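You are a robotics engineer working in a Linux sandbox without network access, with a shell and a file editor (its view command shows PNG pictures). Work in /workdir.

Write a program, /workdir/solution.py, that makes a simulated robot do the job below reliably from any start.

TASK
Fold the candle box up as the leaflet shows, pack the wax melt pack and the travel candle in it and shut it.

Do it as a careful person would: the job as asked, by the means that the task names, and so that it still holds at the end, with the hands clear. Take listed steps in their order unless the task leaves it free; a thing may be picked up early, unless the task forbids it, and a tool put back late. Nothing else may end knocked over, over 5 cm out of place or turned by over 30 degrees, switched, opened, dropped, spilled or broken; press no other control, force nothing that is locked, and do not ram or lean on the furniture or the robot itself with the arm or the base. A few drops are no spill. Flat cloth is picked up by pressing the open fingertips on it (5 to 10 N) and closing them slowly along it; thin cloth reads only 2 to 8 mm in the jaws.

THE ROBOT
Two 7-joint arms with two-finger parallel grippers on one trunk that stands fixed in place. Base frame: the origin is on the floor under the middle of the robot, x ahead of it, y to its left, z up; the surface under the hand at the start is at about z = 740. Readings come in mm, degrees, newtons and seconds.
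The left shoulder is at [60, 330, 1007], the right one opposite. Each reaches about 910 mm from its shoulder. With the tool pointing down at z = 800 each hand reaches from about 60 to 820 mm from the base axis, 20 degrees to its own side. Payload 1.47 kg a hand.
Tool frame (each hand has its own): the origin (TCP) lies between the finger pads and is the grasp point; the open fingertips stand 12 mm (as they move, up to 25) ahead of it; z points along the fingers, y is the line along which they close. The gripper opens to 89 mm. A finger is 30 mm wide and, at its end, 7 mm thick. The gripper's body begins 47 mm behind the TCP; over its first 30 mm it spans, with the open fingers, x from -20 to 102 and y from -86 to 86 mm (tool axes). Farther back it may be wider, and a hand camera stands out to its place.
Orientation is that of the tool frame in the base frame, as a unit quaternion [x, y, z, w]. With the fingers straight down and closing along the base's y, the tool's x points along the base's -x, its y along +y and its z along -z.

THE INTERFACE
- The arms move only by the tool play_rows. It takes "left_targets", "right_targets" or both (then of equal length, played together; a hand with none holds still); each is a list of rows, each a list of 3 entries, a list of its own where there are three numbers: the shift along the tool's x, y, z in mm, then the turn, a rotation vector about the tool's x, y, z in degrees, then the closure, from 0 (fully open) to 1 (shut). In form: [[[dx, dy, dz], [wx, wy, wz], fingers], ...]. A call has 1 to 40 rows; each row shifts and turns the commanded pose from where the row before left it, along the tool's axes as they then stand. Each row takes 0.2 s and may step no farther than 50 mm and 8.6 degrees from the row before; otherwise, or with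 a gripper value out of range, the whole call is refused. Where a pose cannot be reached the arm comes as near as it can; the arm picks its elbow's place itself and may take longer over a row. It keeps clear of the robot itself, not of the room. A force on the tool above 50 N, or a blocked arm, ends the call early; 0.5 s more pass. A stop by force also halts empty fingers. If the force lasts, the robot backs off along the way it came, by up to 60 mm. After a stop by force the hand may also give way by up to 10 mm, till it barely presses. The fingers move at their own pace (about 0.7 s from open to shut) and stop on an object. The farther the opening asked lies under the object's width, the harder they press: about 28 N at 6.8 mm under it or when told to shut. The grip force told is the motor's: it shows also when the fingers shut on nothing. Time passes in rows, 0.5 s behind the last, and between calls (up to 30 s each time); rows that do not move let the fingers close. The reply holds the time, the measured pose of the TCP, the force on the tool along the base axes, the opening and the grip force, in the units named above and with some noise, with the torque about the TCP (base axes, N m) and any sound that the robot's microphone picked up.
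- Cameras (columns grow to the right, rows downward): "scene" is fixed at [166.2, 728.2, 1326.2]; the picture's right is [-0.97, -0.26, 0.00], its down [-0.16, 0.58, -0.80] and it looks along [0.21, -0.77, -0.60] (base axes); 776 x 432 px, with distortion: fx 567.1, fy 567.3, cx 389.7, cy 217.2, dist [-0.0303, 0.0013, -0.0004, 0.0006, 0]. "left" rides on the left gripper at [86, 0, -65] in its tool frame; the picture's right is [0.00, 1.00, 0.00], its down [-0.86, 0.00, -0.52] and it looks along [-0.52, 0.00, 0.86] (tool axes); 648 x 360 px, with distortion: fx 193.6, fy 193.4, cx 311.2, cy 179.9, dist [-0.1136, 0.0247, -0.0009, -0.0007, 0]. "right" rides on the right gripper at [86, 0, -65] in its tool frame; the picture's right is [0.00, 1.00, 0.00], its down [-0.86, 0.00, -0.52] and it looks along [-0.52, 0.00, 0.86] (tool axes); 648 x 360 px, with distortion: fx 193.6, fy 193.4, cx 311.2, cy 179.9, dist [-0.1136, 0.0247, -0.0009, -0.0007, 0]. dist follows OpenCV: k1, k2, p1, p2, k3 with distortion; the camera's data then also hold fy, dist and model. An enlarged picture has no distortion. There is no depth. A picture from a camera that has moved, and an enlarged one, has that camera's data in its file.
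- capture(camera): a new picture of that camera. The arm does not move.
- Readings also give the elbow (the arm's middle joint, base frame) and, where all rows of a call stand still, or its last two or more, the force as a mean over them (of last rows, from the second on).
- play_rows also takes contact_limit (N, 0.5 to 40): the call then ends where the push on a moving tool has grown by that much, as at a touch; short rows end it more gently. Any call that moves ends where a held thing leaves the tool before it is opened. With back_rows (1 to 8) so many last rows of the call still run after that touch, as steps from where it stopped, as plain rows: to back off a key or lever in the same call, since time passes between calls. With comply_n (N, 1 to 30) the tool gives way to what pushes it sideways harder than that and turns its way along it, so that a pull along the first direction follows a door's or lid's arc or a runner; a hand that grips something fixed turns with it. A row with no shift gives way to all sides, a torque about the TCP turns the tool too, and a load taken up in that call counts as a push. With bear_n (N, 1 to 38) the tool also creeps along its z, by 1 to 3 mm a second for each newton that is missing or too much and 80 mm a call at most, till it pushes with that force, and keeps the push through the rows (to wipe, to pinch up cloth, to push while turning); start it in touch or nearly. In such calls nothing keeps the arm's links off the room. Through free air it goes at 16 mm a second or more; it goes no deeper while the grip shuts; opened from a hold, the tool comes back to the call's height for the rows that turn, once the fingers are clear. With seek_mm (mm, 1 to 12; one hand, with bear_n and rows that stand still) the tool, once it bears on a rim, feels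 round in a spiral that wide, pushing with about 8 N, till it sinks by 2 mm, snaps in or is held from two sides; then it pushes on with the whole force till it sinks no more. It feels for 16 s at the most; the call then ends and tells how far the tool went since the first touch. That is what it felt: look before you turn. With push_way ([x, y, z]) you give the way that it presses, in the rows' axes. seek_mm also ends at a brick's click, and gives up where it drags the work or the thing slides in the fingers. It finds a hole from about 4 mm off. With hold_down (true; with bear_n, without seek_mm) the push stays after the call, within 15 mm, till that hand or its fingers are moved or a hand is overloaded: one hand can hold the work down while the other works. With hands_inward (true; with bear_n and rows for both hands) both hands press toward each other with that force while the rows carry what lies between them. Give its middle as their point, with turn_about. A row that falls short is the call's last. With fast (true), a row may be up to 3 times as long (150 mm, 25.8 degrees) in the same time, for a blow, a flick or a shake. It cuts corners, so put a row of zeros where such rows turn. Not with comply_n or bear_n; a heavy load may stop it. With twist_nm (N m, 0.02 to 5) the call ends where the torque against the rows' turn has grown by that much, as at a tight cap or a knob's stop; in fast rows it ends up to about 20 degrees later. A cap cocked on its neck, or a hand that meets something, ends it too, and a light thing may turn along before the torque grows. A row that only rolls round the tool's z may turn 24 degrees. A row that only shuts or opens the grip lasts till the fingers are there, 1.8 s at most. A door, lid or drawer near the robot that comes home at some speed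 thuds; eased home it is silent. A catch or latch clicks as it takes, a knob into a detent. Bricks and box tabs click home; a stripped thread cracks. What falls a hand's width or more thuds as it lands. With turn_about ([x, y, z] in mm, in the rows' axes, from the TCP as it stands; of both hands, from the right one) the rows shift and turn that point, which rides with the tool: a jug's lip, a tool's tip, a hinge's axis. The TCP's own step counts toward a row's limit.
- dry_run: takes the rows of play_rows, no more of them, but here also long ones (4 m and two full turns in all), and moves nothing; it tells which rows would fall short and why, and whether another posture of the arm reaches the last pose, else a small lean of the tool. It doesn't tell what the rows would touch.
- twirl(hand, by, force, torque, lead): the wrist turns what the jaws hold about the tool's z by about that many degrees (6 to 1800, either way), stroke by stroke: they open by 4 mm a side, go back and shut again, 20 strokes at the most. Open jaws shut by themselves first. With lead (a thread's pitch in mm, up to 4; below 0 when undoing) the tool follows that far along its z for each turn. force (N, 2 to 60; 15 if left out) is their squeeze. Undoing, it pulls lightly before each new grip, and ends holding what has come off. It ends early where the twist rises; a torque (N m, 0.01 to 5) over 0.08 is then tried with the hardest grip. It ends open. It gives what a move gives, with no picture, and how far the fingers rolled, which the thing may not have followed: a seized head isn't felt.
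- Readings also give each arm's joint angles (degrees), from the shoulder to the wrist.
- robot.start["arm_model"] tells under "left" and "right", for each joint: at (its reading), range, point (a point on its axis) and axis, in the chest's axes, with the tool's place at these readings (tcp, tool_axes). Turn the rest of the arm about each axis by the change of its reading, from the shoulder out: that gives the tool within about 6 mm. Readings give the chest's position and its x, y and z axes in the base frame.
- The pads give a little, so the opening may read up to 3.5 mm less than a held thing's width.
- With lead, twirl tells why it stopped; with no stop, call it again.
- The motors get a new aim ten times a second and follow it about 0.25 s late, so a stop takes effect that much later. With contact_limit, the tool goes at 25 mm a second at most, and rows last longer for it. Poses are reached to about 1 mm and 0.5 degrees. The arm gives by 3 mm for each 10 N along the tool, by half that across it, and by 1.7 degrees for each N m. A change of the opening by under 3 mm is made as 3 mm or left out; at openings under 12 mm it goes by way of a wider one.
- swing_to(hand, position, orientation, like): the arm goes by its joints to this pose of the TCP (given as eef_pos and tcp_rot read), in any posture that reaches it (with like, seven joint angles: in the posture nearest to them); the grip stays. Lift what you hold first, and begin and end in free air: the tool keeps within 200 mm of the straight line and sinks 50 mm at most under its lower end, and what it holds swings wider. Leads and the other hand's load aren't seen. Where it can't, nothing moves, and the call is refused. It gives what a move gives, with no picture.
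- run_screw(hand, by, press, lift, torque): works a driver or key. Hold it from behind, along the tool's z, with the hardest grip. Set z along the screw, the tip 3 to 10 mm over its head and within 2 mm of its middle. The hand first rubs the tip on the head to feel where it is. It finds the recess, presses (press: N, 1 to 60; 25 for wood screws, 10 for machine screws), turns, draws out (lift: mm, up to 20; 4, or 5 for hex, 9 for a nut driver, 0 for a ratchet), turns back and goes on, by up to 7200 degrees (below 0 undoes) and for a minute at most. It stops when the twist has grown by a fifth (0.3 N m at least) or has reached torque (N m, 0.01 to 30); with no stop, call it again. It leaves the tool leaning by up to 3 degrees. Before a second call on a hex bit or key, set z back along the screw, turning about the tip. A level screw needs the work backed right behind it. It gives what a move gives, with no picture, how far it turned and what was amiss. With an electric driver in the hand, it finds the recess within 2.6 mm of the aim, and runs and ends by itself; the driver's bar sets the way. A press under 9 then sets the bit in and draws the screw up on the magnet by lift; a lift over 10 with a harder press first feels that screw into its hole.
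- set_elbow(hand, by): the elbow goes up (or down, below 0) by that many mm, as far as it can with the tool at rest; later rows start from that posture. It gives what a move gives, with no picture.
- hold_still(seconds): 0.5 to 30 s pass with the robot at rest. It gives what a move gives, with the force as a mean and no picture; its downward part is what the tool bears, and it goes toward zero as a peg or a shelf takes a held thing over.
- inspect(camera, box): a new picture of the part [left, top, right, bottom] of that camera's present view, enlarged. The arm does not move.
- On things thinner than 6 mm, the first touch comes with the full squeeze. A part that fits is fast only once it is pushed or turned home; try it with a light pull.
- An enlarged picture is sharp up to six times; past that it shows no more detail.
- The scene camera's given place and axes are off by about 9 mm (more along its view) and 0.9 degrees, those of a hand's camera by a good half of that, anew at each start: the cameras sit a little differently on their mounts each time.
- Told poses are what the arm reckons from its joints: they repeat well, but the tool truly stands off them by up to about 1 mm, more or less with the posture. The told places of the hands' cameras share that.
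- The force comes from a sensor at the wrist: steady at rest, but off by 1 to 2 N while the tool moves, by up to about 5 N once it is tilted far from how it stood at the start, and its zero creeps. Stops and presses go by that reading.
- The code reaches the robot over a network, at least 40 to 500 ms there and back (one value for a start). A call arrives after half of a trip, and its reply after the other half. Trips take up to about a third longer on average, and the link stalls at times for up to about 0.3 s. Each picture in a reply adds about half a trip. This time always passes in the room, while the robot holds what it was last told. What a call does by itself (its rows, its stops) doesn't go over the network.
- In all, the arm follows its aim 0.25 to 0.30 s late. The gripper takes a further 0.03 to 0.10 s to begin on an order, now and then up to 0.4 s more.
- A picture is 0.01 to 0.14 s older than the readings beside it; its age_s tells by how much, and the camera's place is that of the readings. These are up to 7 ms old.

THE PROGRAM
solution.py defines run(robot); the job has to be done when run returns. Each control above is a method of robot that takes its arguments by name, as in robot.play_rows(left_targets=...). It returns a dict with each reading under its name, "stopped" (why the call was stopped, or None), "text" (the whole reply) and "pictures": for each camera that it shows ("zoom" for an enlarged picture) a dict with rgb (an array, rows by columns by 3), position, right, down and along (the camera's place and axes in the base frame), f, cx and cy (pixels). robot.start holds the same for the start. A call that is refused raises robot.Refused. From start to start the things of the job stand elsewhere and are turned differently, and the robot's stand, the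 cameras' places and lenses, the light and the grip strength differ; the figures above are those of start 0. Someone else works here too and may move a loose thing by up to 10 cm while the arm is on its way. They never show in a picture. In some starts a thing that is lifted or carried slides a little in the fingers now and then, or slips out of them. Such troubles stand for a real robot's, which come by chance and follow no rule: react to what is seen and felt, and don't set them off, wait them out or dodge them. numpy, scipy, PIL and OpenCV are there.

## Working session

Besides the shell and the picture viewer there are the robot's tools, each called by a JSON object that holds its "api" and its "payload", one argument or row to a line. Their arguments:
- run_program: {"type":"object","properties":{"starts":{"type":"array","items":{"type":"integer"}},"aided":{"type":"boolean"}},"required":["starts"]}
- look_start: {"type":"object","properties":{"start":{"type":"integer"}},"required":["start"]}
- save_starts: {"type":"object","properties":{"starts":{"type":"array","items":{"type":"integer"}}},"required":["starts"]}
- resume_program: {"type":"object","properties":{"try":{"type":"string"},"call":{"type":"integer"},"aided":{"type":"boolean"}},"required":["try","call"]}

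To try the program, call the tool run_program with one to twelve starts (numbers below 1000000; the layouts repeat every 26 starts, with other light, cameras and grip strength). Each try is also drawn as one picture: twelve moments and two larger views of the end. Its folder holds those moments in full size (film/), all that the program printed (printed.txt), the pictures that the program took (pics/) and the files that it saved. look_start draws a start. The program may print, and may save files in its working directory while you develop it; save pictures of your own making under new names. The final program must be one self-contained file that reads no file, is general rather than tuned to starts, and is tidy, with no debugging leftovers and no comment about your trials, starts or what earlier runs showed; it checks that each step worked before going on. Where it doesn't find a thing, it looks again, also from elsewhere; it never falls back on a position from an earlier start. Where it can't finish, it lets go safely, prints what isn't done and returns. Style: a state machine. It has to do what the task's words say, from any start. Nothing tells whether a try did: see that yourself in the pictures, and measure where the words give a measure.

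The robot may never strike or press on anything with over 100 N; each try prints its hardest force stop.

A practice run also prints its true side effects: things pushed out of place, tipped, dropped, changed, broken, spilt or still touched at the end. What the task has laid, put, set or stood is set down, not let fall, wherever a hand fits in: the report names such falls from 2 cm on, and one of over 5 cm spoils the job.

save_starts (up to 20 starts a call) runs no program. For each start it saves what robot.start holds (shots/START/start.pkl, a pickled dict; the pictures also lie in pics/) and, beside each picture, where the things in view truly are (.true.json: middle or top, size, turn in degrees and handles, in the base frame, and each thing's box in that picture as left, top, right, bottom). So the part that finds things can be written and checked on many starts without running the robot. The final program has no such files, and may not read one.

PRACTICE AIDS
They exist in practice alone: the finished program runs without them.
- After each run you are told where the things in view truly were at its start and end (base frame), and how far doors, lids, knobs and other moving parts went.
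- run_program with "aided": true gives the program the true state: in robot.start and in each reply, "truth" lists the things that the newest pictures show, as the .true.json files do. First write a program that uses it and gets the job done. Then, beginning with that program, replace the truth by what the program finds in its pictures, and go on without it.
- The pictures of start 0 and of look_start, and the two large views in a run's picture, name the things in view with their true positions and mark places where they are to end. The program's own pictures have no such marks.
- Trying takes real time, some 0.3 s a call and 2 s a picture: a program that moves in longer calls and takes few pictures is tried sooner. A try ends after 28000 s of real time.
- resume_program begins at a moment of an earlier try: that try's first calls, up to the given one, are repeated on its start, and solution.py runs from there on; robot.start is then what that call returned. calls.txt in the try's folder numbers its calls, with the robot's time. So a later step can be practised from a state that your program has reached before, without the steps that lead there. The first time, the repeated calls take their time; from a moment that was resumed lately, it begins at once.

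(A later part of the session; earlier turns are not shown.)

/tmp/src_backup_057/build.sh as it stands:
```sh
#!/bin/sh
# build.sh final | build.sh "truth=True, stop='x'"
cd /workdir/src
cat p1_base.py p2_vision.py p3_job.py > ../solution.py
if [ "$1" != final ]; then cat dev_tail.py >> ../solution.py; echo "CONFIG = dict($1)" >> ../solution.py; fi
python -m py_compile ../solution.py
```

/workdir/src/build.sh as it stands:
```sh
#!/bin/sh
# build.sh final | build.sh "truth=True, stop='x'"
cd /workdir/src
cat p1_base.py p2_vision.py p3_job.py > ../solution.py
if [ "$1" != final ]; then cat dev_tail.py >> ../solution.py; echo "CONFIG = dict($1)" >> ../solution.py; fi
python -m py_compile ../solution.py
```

```bash
cd /workdir; sed -n 430,850p src/p3_job.py
```

```text
            self.move(hand, *(ear(side, angle, 0) for angle in np.linspace(0, 142, 20)[1:]))
            self.wait(5)
            self.check_pinch(hand)
            self.box[f"{wall} {name} ear"] = 83.0
            self.move(hand, *(ear(side, angle, 0) for angle in np.linspace(142, 80, 9)[1:]),
                      *[ear(side, 80, 24)] * 3, ear(side, 80, 24, 90))
        self.rise(110, holder)

    # -- leaflet, steps 4 and 5: the front wall, rolled in over the ears

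    def fold_front_wall(self):
        """Raises the front flap with a finger, rolls it over the ears and presses its tabs home."""
        front, rear = self.front, self.rear
        gripping, x = tool(90, 18, 90), -33

        def wall(lift, width, out=0):
            return self.way((FLOOR_X + out, 12, 9.6 + lift), gripping, width)

        def finger(x, y, z, lean, side, back=0.0):
            return self.way((x, y, z), tool(180, lean, -90), 0, (0, side, tip_depth(0) - back))

        def heading(angle):
            return vec(-cosd(angle), sind(angle))

        def raising(angle, shift):
            point = (vec(shift - FLOOR_Y, HALF) + 87.3 * heading(angle) + HALF * heading(angle - 90)
                     - 15 * heading(max(angle, 60)))
            return finger(np.interp(angle, (45, 85), (20, x)), *point, np.interp(angle, (60, 90), (30, 15)), 13, 8.5)

        def rolling(angle, radius, *tool_point):
            point = (vec(-63, 40.3) + WALL_TOP * heading(min(angle, 140)) + radius * heading(angle)
                     + HALF * heading(angle - 90))
            return finger(x, *point, *tool_point)
        self.approach({front: finger(20, -170, 90, 30, 6.5), rear: wall(100, 30, 5)})
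        self.locate()
        self.move(rear, wall(100, 30, 5), wall(45, 30, 5), wall(28, 30, 5), wall(14, 30, 4), wall(0, 30, 4))
        self.pinch(rear, wall(0, 0))
        self.box["near"] = 88.0
        self.locate()
        grip = rear.aim

        def lifted(height):
            return grip._replace(position=grip.position + height * UP)
        if self.box["front"] < 30:
            self.move(rear, lifted(58), step=15)
            self.check_pinch(rear)
            self.move(front, finger(20, -170, 30, 30, 6.5))
            self.move(front, raising(22, -28), raising(22, -7), step=8)
            self.play({rear: [lifted(height) for height in (40, 20, 0)],
                       front: [raising(22, shift) for shift in (-6, -3, 1)]}, step=8)
        self.move(rear, lifted(-7))
        if self.box["inner"] < 40:
            self.move(front, *(raising(angle, 1) for angle in np.linspace(22, 90, 18)))
            self.move(front, *(rolling(angle, 27, np.interp(angle, (110, 170), (15, 0)), 6.5)
                               for angle in range(110, 181, 10)), step=3)
        else:
            self.move(front, finger(x, -66, 90, 0, -6.5), finger(x, -66, 60, 0, -6.5))
            self.move(front, finger(x, -66, 38, 0, -6.5), finger(x, -38, 38, 0, -6.5), step=2.5)
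        self.move(front, rolling(184, 22, 0, -6.5),
                  *(rolling(angle, radius, 0, -6.5) for angle, radius in ((195, 24), (210, 27), (225, 31), (233, 35))),
                  step=2.5)
        self.move(front, *(rolling(angle, radius, 0, -13, 8.5)
                           for angle, radius in ((245, 25), (258, 25), (270, 25), (282, 26))), step=2)
        self.move(front, *[finger(x, -50, 4.5, 0, 0)] * 3, step=3)
        self.bear(front, 13, self.along(0, -1, 0))
        self.stand_on(front, 32, (0, -4))
        self.move(rear, *[rear.shifted(width=26)] * 3, rear.shifted(75 * UP, 26))
        self.box.update(WALL_LOCKED, top=60, inner=118)
        self.box["x"], self.box["y"] = self.to_base((0, self.tip(front)[1] + 44, 0))[:2]
        pressing = tool(130, 30, 40)
        self.approach({rear: self.way((65, -30, 110), pressing, 0)})
        self.locate()
        self.move(rear, *(self.way((50, FRONT_MIDDLE - 3, z), pressing, 0) for z in (85, 65, 52)))
        for force in (20, 32, 38):
            heard = self.bear(rear, force, -UP)["text"]
            if "click" in heard or self.tip(rear)[2] < 38:
                break
        self.move(rear, rear.shifted(50 * UP), step=12)
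        self.move(front, front.shifted(self.along(0, 12, 18)), step=4)
        self.rise(130, front, rear)
        return "check_front_wall"

    def check_front_wall(self):
        """Looks whether the front wall stays up by itself."""
        self.approach({self.rear: self.way((0, 130, 170), tool(90), OPEN),
                       self.front: self.way((20, -100, 130), tool(180), OPEN)})
        self.locate(WALL_LOCKED, WALL_CURLED, WALL_RAISED, WALL_FLAT, front=5)
        return "crease_lid" if self.box["front"] > 80 else "fold_front_wall"

    # -- leaflet, steps 6 and 7: the back wall, the wings and the flap

    def crease_lid(self):
        """Tips the box forward by its front wall, so that the other hand can pinch the lid's parts."""
        front, rear = self.front, self.rear
        foot, rest = (0, -65, 0), 50

        def tipped(way, tilt):
            return self.pivoted(way, foot, X, tilt)

        def wall(width, tilt=0, lift=0):
            return tipped(self.way((20, FRONT_MIDDLE, 16 + lift), tool(180), width), tilt)

        def wing(side, width, tilt, back, fold=0, away=0, lead=0):
            hinge, along, normal = lid_frame(back)
            across = cosd(fold) * side * X + sind(fold) * normal
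            shaft = cosd(10) * along + sind(10) * across
            point = hinge + side * LID_X * X + 80 * along + 22 * across + away * shaft + lead * (normal + along / 3)
            return tipped(self.way(point, frame(-shaft, across), width), tilt)

        def flap(width, tilt, back, fold=0, away=0):
            hinge, along, normal = lid_frame(back)
            shaft = cosd(fold) * along + sind(fold) * normal
            return tipped(self.way(hinge + LID * along + (8 + away) * shaft, frame(-shaft, -X), width), tilt)

        def together(*stations):
            moments = np.vstack([np.linspace(a, b, 7)[1:] for a, b in zip(stations, stations[1:])])
            self.play({front: [wall(0, tilt) for tilt in moments[:, 0]],
                       rear: [wing(-1, 0, tilt, back, fold, 0, lead) for tilt, back, fold, lead in moments]})

        def take(way_at):
            """Pinches a panel, coming from beyond its edge; way_at takes the opening and the distance."""
            self.move(rear, way_at(60, 10), step=20)
            self.move(rear, *[way_at(0, 0)] * 3)
            self.check_pinch(rear)
        self.approach({rear: self.way((0, 260, 240), tool(90), 60)})
        self.approach({front: wall(34, 0, 110)})
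        self.locate(**{key: 12 for key in ("back", "near wing", "far wing", "flap") if self.box[key] > 3})
        self.move(front, *(wall(34, 0, lift) for lift in (60, 36, 24, 12, 0)))
        self.pinch(front, front.aim, 9.4)
        self.box.update(self.work_place(440, 130, 95))
        back, fold = self.box["back"], self.box["far wing"]
        tilt = 45 - back / 2
        self.move(front, *divide(front.aim, wall(0), 6), *(wall(0, angle) for angle in np.linspace(0, tilt, 10)))
        self.check_pinch(front, 9.4)
        self.approach({rear: wing(-1, 60, tilt, back, fold, 90)})
        take(lambda width, away: wing(-1, width, tilt, back, fold, away))
        self.box["back"] = 46.0
        together((tilt, back, fold, 0), (25, max(back, 20), fold, 5), (5, 55, fold, 7), (5, 92, fold, 7))
        self.wait(5)
        together((5, 92, fold, 7), (20, rest, fold, 0))
        for side, name in ((-1, "far wing"), (1, "near wing")):
            fold = self.box[name]
            if side > 0:
                self.approach({rear: wing(side, 60, 20, rest, 90, 90)})
                self.move(rear, *(wing(side, 60, 20, rest, angle, 90) for angle in np.linspace(90, fold, 3)))
                take(lambda width, away: wing(1, width, 20, rest, fold, away))
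            self.box[name] = 51.0
            self.move(rear, *(wing(side, 0, 20, rest, angle) for angle in np.linspace(fold, 96, 15)[1:]))
            self.check_pinch(rear)
            self.move(rear, *(wing(side, 0, 20, rest, angle) for angle in np.linspace(96, 51, 8)[1:]),
                      *[wing(side, 30, 20, rest, 51)] * 3, wing(side, 30, 20, rest, 51, 90),
                      wing(side, 60, 20, rest, 90, 90))
        fold = self.box["flap"]
        self.move(rear, flap(60, 20, rest, fold, 55))
        take(lambda width, away: flap(width, 20, rest, fold, away))
        tilts = np.linspace(20, 0, 6)[1:]
        self.play({front: [wall(0, tilt) for tilt in tilts],
                   rear: [flap(0, tilt, rest, max(fold, 20 - tilt)) for tilt in tilts]})
        self.move(front, *[wall(34)] * 3, wall(34, 0, 60), self.way((20, -220, 150), tool(180), 34))
        self.box["flap"] = 54.0
        self.move(rear, *(flap(0, 0, *pair) for pair in np.linspace((rest, max(fold, 20)), (22, 100), 14)))
        self.wait(2)
        self.check_pinch(rear)
        self.move(rear, *(flap(0, 0, *pair) for pair in np.linspace((22, 100), (rest, 54), 9)),
                  *[flap(40, 0, rest, 54)] * 3, flap(40, 0, rest, 54, 70))
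        self.rise(260, rear)
        self.locate(back=10, lid=8, flap=8)
        self.require(self.box["back"] > 30 and self.box["flap"] > 35, "the lid's folds did not take")
        return "pack_wax"

    # -- packing

    def pack_wax(self):
        self.pack(WAX)
        return "pack_candle"

    def pack_candle(self):
        self.pack(CANDLE)
        return "make_room" if self.box["x"] < 425 else "tuck_wings"

    def seek(self, item, views):
        place = find_item(item, views, self.region)
        for _ in range(2):
            if not place:
                self.step_back()
                place = find_item(item, self.look(), self.region)
        if not place:
            raise Failed(f"the {item.name} was not found")
        self.items[item.name] = item, place
        return place

    def pack(self, item):
        """Carries an item, low over the table and round the raised lid, to its slot."""
        place = self.items[item.name][1] if item.name in self.items else self.seek(item, self.look())
        hand, other = self.hands if place["y"] > self.box["y"] else self.hands[::-1]
        firm, slack, wide, low, carry = item.width - 4, item.width + 6, 80, 8, 56
        slot = item.route[-1]

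        def at(spot, height, camera, width):
            return self.way((*spot, height), tool(camera), width, (0, 0, tip_depth(item.width)))

        def grasp_of(place):
            spot = self.to_box(vec(place["x"], place["y"], TABLE))[:2]
            across = self.box["mirror"] * (place["yaw"] - self.box["yaw"]) + 90
            camera = item.camera + (across - item.camera + 90) % 180 - 90 if item is WAX else item.camera
            return spot, camera

        def check_hold(trouble):
            self.require(abs(hand.width - item.width) < 2.5, f"the {item.name} {trouble}")
        spot, camera = grasp_of(place)
        aside = (0, -220, 200) if other is self.front else (0, 270, 230)
        self.approach({other: other.aim._replace(position=self.to_base(aside))})
        self.approach({hand: at(spot, 185, camera, wide)})
        self.locate()
        for height in (90, 90, 45):
            self.move(hand, at(spot, height, camera, wide))
            before, (spot, camera) = spot, grasp_of(self.seek(item, self.look(hand)))
        self.require(np.linalg.norm(spot - before) < 12, f"the {item.name} has moved")
        self.move(hand, at(spot, 42, camera, wide))
        self.move(hand, at(spot, low, camera, wide), contact_limit=8, step=5)
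        self.require(self.tip(hand)[2] < 20, f"a finger landed on the {item.name}")
        self.move(hand, *[at(spot, low, camera, firm)] * 4)
        self.move(hand, at(spot, carry, camera, firm), step=13)
        check_hold("is not in the fingers")
        self.move(hand, at((min(spot[0], -170), spot[1]), carry, camera, firm),
                  *(at(point, carry, item.camera, firm) for point in item.route))
        check_hold("slipped out")
        self.move(hand, at(slot, low - 2, item.camera, firm), contact_limit=3, step=4)
        self.require(self.tip(hand)[2] < 22, f"the {item.name} did not reach the floor")
        self.move(hand, *[hand.shifted(width=slack)] * 3)
        self.move(hand, at(slot, 70, item.camera, slack), step=20)
        self.move(hand, at(slot, 120, item.camera, OPEN))
        self.check_packed(item, hand)
        self.rise(200, hand)

    def check_packed(self, item, hand):
        place = find_item(item, self.look(hand), self.region, TABLE + 2 * HALF)
        self.require(place, f"the {item.name} is not to be seen in the box")
        self.items[item.name] = item, place
        reach = np.abs([self.to_box(corner) for corner in placed(item.shape, place)]).max(axis=0)
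        self.require(reach[0] < FLOOR_X and reach[1] < FLOOR_Y, f"the {item.name} is not in the box")

    # -- leaflet, step 8: shutting

    def make_room(self):
        """Slides the box away from the robot, where the wrists can lean round it."""
        front = self.front

        def wall(width, height):
            return self.way((34, FRONT_MIDDLE, height), tool(180), width)
        self.approach({self.rear: self.rear.aim._replace(position=self.to_base((0, 270, 230)))})
        self.approach({front: wall(28, 125)})
        self.locate()
        self.move(front, *(wall(28, height) for height in (76, 52, 40, 28, 20)))
        self.pinch(front, front.aim, 9.4)
        self.box.update(x=450.0, yaw=90.0 + 90 * self.box["mirror"])
        self.move(front, wall(0, 20), step=10)
        self.move(front, *[wall(28, 20)] * 3, wall(28, 110))
        return "tuck_wings"

    def on_lid(self, back, lid, squeeze, lean, gap=-1.0):
        """The rear hand with one finger on the lid's back and the other beside the far wing."""
        point = lid_point(back, lid, 15 + squeeze, 86, -HALF - gap)
        return self.pad_way(point, turn(X, -lean) @ tool(90, 15, 180), 80, X, -PAD_HALF_WIDTH)

    def tuck_wings(self):
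        """Swings the lid over and holds both wings in while they enter between the sides."""
        front, rear = self.front, self.rear
        holding = turn(X, 35) @ tool(180)

        def at_wing(opening, x, inward=18, along=76):
            return self.way(lid_point(90, 90 - opening, x, along, inward), turn(X, 15) @ tool(180, 25, 0), 0,
                            (PAD_HALF_WIDTH, 0, tip_depth(0)))

        def behind(y, z):
            way = self.on_lid(self.box["back"], self.box["lid"], -19, 50, 25)
            return way._replace(position=way.position + self.along(0, y, z))
        self.approach({rear: self.way((0, 270, 230), tool(90), 80)})
        self.approach({front: self.way((45, -58, 130), holding, 0), rear: behind(110, 90)})
        self.locate(back=8, lid=8)
        self.hold(front, (45, -57), holding, 10, 46)
        back, lid = self.box["back"], self.box["lid"]
        self.move(rear, behind(70, 20), behind(0, 0))
        self.move(rear, self.on_lid(back, lid, -19, 50, 0), step=8)
        self.move(rear, *(self.on_lid(angle, lid, -19, lean, 0) for angle, lean in np.linspace((back, 50), (92, 44), 14)),
                  *(self.on_lid(92, angle, -19, 44, 0) for angle in np.linspace(lid, 38, 7)), self.on_lid(92, 38, -19, 44))
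        self.move(front, self.way((60, -80, 65), holding, 0), self.way((125, -80, 80), holding, 0))
        self.rise(90, front)
        self.move(front, at_wing(52, 105), at_wing(52, 94), at_wing(52, 83))
        self.play({rear: [self.on_lid(92, 38, squeeze, 44) for squeeze in (-12, -6, 0, 0)],
                   front: [at_wing(52, 62.5 - squeeze) for squeeze in (-12, -6, 0, 0)]}, step=3)
        openings = np.linspace(46, 26, 9)
        self.play({rear: [self.on_lid(91, 89 - opening, 0, min(44, opening + 2)) for opening in openings],
                   front: [at_wing(opening, 62.5) for opening in openings]}, step=4)
        self.play({rear: [self.on_lid(91, 63, -15, 28)], front: [at_wing(26, 80)]}, step=4)
        self.move(front, at_wing(26, 110), at_wing(26, 110, -70, 130))
        self.move(rear, self.on_lid(91, 63, -18, 28), *[self.on_lid(91, 69, -18, 22)] * 3, step=4)
        self.wait(6)
        self.move(rear, rear.shifted(self.along(-6, 4, 12)), step=3)
        self.move(rear, rear.shifted(self.along(-10, 30, 50)))
        return "check_lid"

    def check_lid(self):
        """Looks along the front wall and from behind how far the box is shut, and names the step that is due."""
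        self.approach({self.front: self.way((35, -58, 130), tool(180), OPEN),
                       self.rear: self.way((-70, 130, 190), tool(135), OPEN)})
        self.locate(SPRUNG_OPEN, WINGS_IN, FLAP_OUTSIDE, FLAP_IN, back=8, lid=8, flap=5)
        back, lid, flap = (self.box[key] for key in ("back", "lid", "flap"))
        overhang = -FLOOR_Y - lid_point(back, lid, 0, LID + FLAP * cosd(flap), FLAP * sind(flap))[1]
        if self.box["near wing"] < 80:
            return "tuck_wings"
        if back + lid < 163:
            return "tuck_flap"
        if overhang > 4.5:
            return "raise_lid"
        return "press_lid" if back + lid < 176 else "done"

    def at_back(self, y, z=36):
        """The rear hand with a fingertip's edge behind the box."""
        return self.way((0, y, z), tool(90, 30, 90), 0, FINGER_EDGE)

    def raise_lid(self):
        """Lifts the lid by its flap, so that the flap can swing over the front wall."""
        front, rear = self.front, self.rear

        def under_flap(y, z):
            return self.way((0, y, z), tool(180, 40, -90), 0, (0, PAD_THICKNESS, tip_depth(0)))
        self.approach({front: under_flap(-110, 120), rear: self.at_back(120, 130)})
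        self.locate()
        self.play({rear: [self.at_back(110, 110), self.at_back(85)],
                   front: [under_flap(-105, 90), under_flap(-95, 24)]})
        self.play({rear: [self.at_back(65)], front: [under_flap(-68, 24)]}, step=5)
        self.move(front, under_flap(-68, 49), step=3)
        self.play({rear: [self.at_back(85)], front: [under_flap(-95, 49)]}, step=8)
        self.rise(130, front, rear)
        return "check_lid"

    def tuck_flap(self):
        """Folds the flap in with a fingertip on its face, which then takes it down behind the front wall."""
        front, rear = self.front, self.rear
        _, ahead, level = lid_point(self.box["back"], self.box["lid"], 0, LID, 0)

        def at_flap(y, z):
            return self.way((0, y, z), tool(-90, 5, 90), 0, FINGER_EDGE)
        self.approach({front: at_flap(-100, 150), rear: self.at_back(120, 130)})
        self.locate()
        self.play({rear: [self.at_back(110, 110), self.at_back(85)],
                   front: [at_flap(-100, 130), at_flap(-88, level - 9)]})
        self.move(rear, self.at_back(61), step=4)
        self.move(front, at_flap(ahead - 22, level - 9), step=5)
        self.play({front: [at_flap(ahead + y, level - z) for y, z in ((-14, 12), (-8, 14), (-2, 15), (-2, 15))],
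                   rear: [self.at_back(y) for y in (59, 55, 50, 50)]}, step=2)
        self.bear(rear, 11, self.along(0, -1, 0), 1.6, stay=True)
        self.move(front, at_flap(ahead - 2, 60), step=1.5)
        self.require(self.push(front)[2] > -12, "the flap has landed on the front wall")
        self.move(front, *[at_flap(ahead - 2, 42)] * 2, step=1.5)
        flap, back = (self.tip(hand, FINGER_EDGE[0])[1] for hand in (front, rear))
        self.play({front: [at_flap(flap - 4, 44), at_flap(flap - 14, 48)],
                   rear: [self.at_back(back + 12), self.at_back(back + 25)]}, step=4)
        self.rise(130, front, rear)
        self.box["x"], self.box["y"] = self.to_base((0, back - 65, 0))[:2]
        return "check_lid"

    def press_lid(self):
        """Presses the lid down till it lies level with the walls."""
        def at(height):
            return self.way((0, -33, height), tool(-90), 0)
        self.approach({self.front: at(100)})
        self.move(self.front, at(65))
        self.move(self.front, at(39.5), step=3)
        self.wait(8)
        self.move(self.front, at(50), step=3)
        self.rise(140, self.front)
        return "check_lid"


class Rehearsal(Job):
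    """Goes through a state without the robot, to learn the waypoints that follow each approach."""

    def __init__(self, job):
        vars(self).update(copy.deepcopy(vars(job), {id(job.robot): None, id(job.cameras): None}))
        self.job = job

    def plan(self, state):
        self.script = self.job.script = []
        getattr(self, state)()

    def play(self, paths, approaching=(), **options):
        for ways in zip(*paths.values()):
            for hand, way in zip(paths, ways):
                hand.aim = way
                self.readings[hand.name + "_eef_pos"] = way.position
                self.readings[hand.name + "_tcp_rot"] = Rotation.from_matrix(way.axes).as_quat()
            self.script.append(Moment({hand.name: hand.aim for hand in self.hands}, approaching))
        return {"text": ""}

    def approach(self, hovers):
        self.play({hand: [hover] for hand, hover in hovers.items()}, [hand.name for hand in hovers])

    def feel(self, hand, way_at, depth, *_):
        return depth

    def seek(self, item, views):
        return self.items[item.name][1] if item.name in self.items else self.box

    def skip(self, *_, **__):
        return []

    wait = require = look = locate = check_packed = skip


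def run(robot):
    Job(robot).run()
```

```bash
cd /workdir; cat src/dev_tail.py; cat dev/brief.sh; cat dev/part.sh
```

```text
# ============================================================================ DEV HARNESS
import pickle, time, os, traceback
np.set_printoptions(precision=1, suppress=True, linewidth=250)
SHORT = {'left side':'LS','right side':'RS','left front ear':'LFE','right front ear':'RFE','left back ear':'LBE','right back ear':'RBE','front wall':'FW','wall top':'WT','inner wall':'IW','back wall':'BW','lid':'LID','left lid wing':'LW','right lid wing':'RW','lid flap':'FL'}
def hinge_of(name, m):
    near, far = ('right', 'left') if m > 0 else ('left', 'right')
    n = name.replace(near, 'near').replace(far, 'far').replace(' side', '').replace('lid wing', 'wing').replace('lid flap', 'flap')
    return {'front wall': 'front', 'wall top': 'top', 'inner wall': 'inner', 'back wall': 'back'}.get(n, n)
class Dev(Job):
    TRUTH = False; STOP = None
    def __init__(s, robot):
        s.lines = []; s.n = 0; s.truth = {}; s.shown = {}; s.state = '-'; s.t0 = time.time(); s.shots = []; s.nlook = 0
        for t in robot.start.get('truth') or []: s.truth[t['name']] = t
        Job.__init__(s, robot)
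    def log(s, *a):
        s.lines.append(re.sub(r'\. ', ' ', re.sub(r'\[ +', '[', re.sub(r' +', ' ', ' '.join(str(x) for x in a)))).replace('.]', ']'))
        open('log.txt', 'w').write('\n'.join(s.lines) + '\n')
    def call(s, control, **k):
        s.n += 1
        try: r = Job.call(s, control, **k)
        except Failed as e: s.log('#%d' % s.n, control, 'REFUSED', e); s.n -= 1; raise
        s.cur = {t['name']: t for t in r.get('truth') or []}; s.truth.update(s.cur)
        if control == 'capture':
            s.shots.append({a: b for a, b in s.readings.items() if a not in ('pictures', 'arm_model')} | {'picture': r['pictures'][k['camera']], 'camera': k['camera']})
            return r
        out = []
        for name, v in s.cur.items():
            if 'now' in v and name[11:] in SHORT:
                key = SHORT[name[11:]]
                if abs(v['now'] - s.shown.get(key, 0)) >= 1.5: out.append('%s=%.0f' % (key, v['now'])); s.shown[key] = v['now']
        fs = bs = ''
        for name in ('yellow t-shirt', 'towel', 'box leaflet', 'wax melt pack', 'travel candle'):
            if name in s.cur:
                c = vec(*s.cur[name]['centre'])
                if np.abs(c - s.shown.setdefault('_' + name, c)).max() > 3: out.append('%s%s' % (name[-6:], c.round().astype(int))); s.shown['_' + name] = c
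        if 'mirror' in s.box:
            b = s.cur.get('candle box')
            if b:
                v = np.r_[s.to_box(vec(*b['centre'])) - (0, 0, 1.3), (b['yaw'] - s.box['yaw'] + 180) % 360 - 180, b['tilt']]
                if np.abs(v).max() > 1.6: bs = 'box%s' % v.round().astype(int)
            for h in (s.front, s.rear):
                if np.linalg.norm(h.force) > 1.5: fs += ' %s%s@%s' % ('F' if h is s.front else 'K', s.push(h), s.tip(h).round().astype(int))
                if 1 < h.width < 12 or (h.width > 12 and h.read('gripper_force') > 3): fs += ' w%.1f' % h.width
        for h in s.hands:
            mg = np.minimum(h.joints - h.chain.low, h.chain.high - h.joints)
            if (mg.min() < 8 or abs(h.joints[5]) < 15) and (h.name + '_targets' in k): fs += ' %sq%s' % (h.name[0], h.joints.round().astype(int))
        extra = [l[:130] for l in r['text'].split('\n') if any(w in l for w in ('leant', 'sound', 'heard', 'click', 'short', 'stopped', 'itself'))]
        who = ''.join('F' if h is s.front else 'K' for h in s.hands if h.name + '_targets' in k or k.get('hand') == h.name)
        what = {'play_rows': 'bear' if 'bear_n' in k else '', 'hold_still': 'wait', 'swing_to': 'swing'}[control]
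        line = [f for f in traceback.extract_stack() if f.name in STATES or f.name in ('fold_side', 'fold_ears', 'pack', 'lift_far_edge', 'let_go')]
        s.log('#%d t%.0f' % (s.n, r['t']), 'L%d' % line[-1].lineno if line else '', who + what, fs, ' '.join(out), bs, '; '.join(extra))
        return r
    def true_box(s):
        t = s.truth; c = t.get('candle box')
        if not c: return None
        b = dict(s.box); m = b.get('mirror', 1)
        for name, v in t.items():
            if 'now' in v and name[11:] in SHORT: b[hinge_of(name[11:], m)] = v['now']
        yaw, o = c['yaw'], vec(*c['centre'][:2]); P, Q = [(0, 0)], [o]
        L = {'left side': (-69, 0), 'right side': (69, 0), 'front wall': (0, -64), 'back wall': (0, 64)}
        if abs(b['back']) < 4 and abs(b['lid']) < 4: L.update({'lid': (0, 103), 'lid flap': (0, 221)})
        for k, p in L.items():
            if 'candle box ' + k in s.fresh: P.append(p); Q.append(s.fresh['candle box ' + k]['pivot'][:2])
        b['rise'] = 0.
        if s.state == 'crease_near_side' and c['tilt'] > 0:
            b['rise'] = float(np.degrees(np.arcsin((c['centre'][2] - 741.3) / 69))); b['near'] = 0.
        P, Q = np.array(P, float), np.array(Q, float); P[:, 0] = m * 69 + (P[:, 0] - m * 69) * cosd(b['rise'])
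        if len(P) >= 4:
            H = (P - P.mean(0)).T @ (Q - Q.mean(0)); yaw = np.degrees(np.arctan2(H[0, 1] - H[1, 0], H[0, 0] + H[1, 1]))
        o = Q.mean(0) - turn(UP, yaw)[:2, :2] @ P.mean(0)
        b.update(x=o[0], y=o[1], yaw=yaw); return b
    def look(s, *hands):
        s.shots = []; before = dict(s.box); views = Job.look(s, *hands); s.fresh = {}
        for shot in s.shots: s.fresh.update({t['name']: t for t in shot.get('truth') or []})
        s.nlook += 1
        pickle.dump(dict(shots=s.shots, state=s.state, box=before, loose=getattr(s, 'loose', None), forms=list(getattr(s, 'forms', ())), true=s.true_box(), truth=s.truth, call=s.n,
                         cams={h.name: (c.error.copy(), c.white) for h, c in s.cameras.items()}), open('look_%03d.pkl' % s.nlook, 'wb'))
        return views
    def compare(s, tag, keys=()):
        t = s.true_box()
        if t is None: return s.log(tag, vec(s.box['x'], s.box['y'], s.box['yaw']), {k: round(s.box[k]) for k in keys})
        d = box_axes(s.box).T @ (s.box['x'] - t['x'], s.box['y'] - t['y'], 0)
        s.log(tag, vec(d[0], d[1], (s.box['yaw'] - t['yaw'] + 180) % 360 - 180), ' '.join('%s %.0f/%.0f' % (k, s.box[k], t[k]) for k in keys))
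    def locate(s, *forms, **loose):
        s.loose = loose; s.forms = forms
        if not s.TRUTH:
            try: views = Job.locate(s, *forms, **loose)
            except Failed: s.log('  loc%d %.2f' % (s.nlook, np.divide(*s.last.agreement.sum(0)))); raise
            finally: s.loose = None
            s.compare('  loc%d %.2f' % (s.nlook, np.divide(*s.last.agreement.sum(0))), [*loose, *(k for k in ('near wing', 'flap', 'inner') if forms and k in forms[0])]); return views
        prior = dict(s.box); s.step_back, keep = (lambda: (_ for _ in ()).throw(Failed('unsure'))), s.step_back
        got = []; s.look = lambda *h: got.append(Dev.look(s, *h)) or got[-1]
        try: Job.locate(s, *forms, **loose); s.compare('  shadow%d' % s.nlook, loose)
        except Failed: s.log('  shadow%d unsure' % s.nlook)
        del s.look, s.step_back; s.loose = None
        t = s.true_box(); s.box = prior; s.box.update({k: t[k] for k in ('x', 'y', 'yaw', *loose, *(forms[0] if forms else ()))})
        return got[-1]
    def calibrate(s, views):
        ok = Job.calibrate(s, views); s.compare('calib %s' % ok); s.log(*(c.error for c in s.cameras.values()))
        tp = pickle.load(open('/workdir/dev/trueposes.pkl', 'rb')); s.layout = min(range(26), key=lambda n: np.linalg.norm(np.subtract(tp[n][0][:2], (s.box['x'], s.box['y']))) + abs((tp[n][1] - s.box['yaw'] + 180) % 360 - 180)); s.log('layout', s.layout); return ok
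    def seek(s, item, views):
        t = s.truth.get(item.name)
        try: p = Job.seek(s, item, views)
        except Failed:
            if not s.TRUTH: raise
            p = None
        if t:
            t = s.truth[item.name]; s.log('  seek', item.name, p and vec(p['x'] - t['centre'][0], p['y'] - t['centre'][1], (p['yaw'] - t['yaw'] + 90) % 180 - 90))
            if s.TRUTH: p = dict(x=t['centre'][0], y=t['centre'][1], z=TABLE, yaw=t['yaw'])
        return p
    def save(s):
        pickle.dump(dict(box=s.box, items={k: v[1] for k, v in s.items.items()}, edge=s.edge, snag=s.snag, cloths=s.cloths, region=s.region, room=s.right.chain.elbow_room, model={k: s.robot.start.get(k) for k in ('arm_model',)},
                         cams={h.name: (c.error, c.white) for h, c in s.cameras.items()}, aims={h.name: tuple(h.aim) for h in s.hands}, state=s.state, n=s.n, truth=s.truth, shown=s.shown), open('state_%03d.pkl' % s.n, 'wb'))
    def restore(s, d):
        s.box, s.edge, s.cloths, s.region, s.right.chain.elbow_room, s.n = d['box'], d['edge'], d.get('cloths') or (d['middle'] - 262, d['middle'] + 262), d['region'], d['room'], d['n']
        s.box.setdefault('pitch', 0.); s.snag = d.get('snag')
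        s.items = {i.name: (i, d['items'][i.name]) for i in (WAX, CANDLE) if i.name in d['items']}
        s.front, s.rear = s.hands[::s.box['mirror']]; s.truth = d['truth'] | s.truth; s.shown = d['shown']; s.saved = d['cams']
        for h in s.hands: h.aim = Way(*d['aims'][h.name])
    def view(s, hand, picture):
        if hand not in s.cameras and hasattr(s, 'saved'):
            c = s.cameras[hand] = Camera(picture); c.error, c.white = s.saved[hand.name]
        return Job.view(s, hand, picture)
STATES = [k for k, f in vars(Job).items() if callable(f) and f.__code__.co_argcount == 1 and k not in ('run', 'look_for_snag')]
def wrap(name):
    def f(s):
        if s.STOP == name: s.log('STOP'); s.state = name; s.save(); return 'done'
        s.state = name; s.log('==', name, '#%d t%.0f real%.0f' % (s.n, s.readings['t'], time.time() - s.t0), '' if s.snag is None else s.snag); s.save()
        fault = CONFIG.get('inject', {}).get(getattr(s, 'layout', None))
        if fault == 'flap_out' and name == 'tuck_flap' and not hasattr(s, 'faulted'):
            s.faulted = True; at = lambda z: s.way((0, -33, z), tool(180), 0); s.script = []
            s.move(s.front, at(130), at(95)); s.move(s.front, at(52), step=4); s.wait(5); s.rise(130, s.front); return 'check_lid'
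        try: return getattr(Job, name)(s)
        except Failed as e: s.log('FAILED', e); raise
    return f
for _k in STATES: setattr(Dev, _k, wrap(_k))
def run(robot):
    Dev.TRUTH, Dev.STOP, Dev.TRIES = CONFIG.get('truth', False), CONFIG.get('stop'), CONFIG.get('tries', 3)
    state = 'survey'
    if 'resume' in CONFIG:
        d = pickle.load(open(CONFIG['resume'], 'rb')); robot.start.update(d['model']); state = CONFIG.get('state', d['state'])
    s = Dev(robot); s.log('wall clock', time.strftime('%H:%M:%S', time.gmtime()))
    if 'resume' in CONFIG: s.restore(d)
    try: s.run(state)
    except Exception: s.log(traceback.format_exc()); raise
    finally: s.log('end real%.0f' % (time.time() - s.t0), time.strftime('%H:%M:%S', time.gmtime()), 'edge', s.edge, s.cloths, {k: round(v) for k, v in s.shown.items() if k[0] != '_'})
# brief.sh RUN : states, failures, ends
for d in /workdir/runs/$1_*; do echo "$(basename $d): $(grep -E '^==|FAILED|^end|Error|wall clock' $d/log.txt | sed -E 's/^== //; s/ t[0-9]+ real[0-9]+//; s/^end (real[0-9]+).*/\1/; s/fold_//; s/crease_/c_/; s/_side//' | tr '\n' ' ' | cut -c1-${2:-900})"; done
cd /workdir; export OMP_NUM_THREADS=1; FROM=$1 STOP=$2 python src/fake.py $3 >/tmp/f1.txt 2>&1 & FROM=$1 STOP=$2 python src/fake.py $4 >/tmp/f2.txt 2>&1; wait; cat /tmp/f1.txt /tmp/f2.txt | grep -v "folded, packed" | head; python dev/rep.py $3 $4 | grep -v survey | cut -c1-170
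```

```bash
cd /workdir; sh src/build.sh "truth=False, tries=2, inject={8:'flap_out'}"
```

```text
(no output)
```

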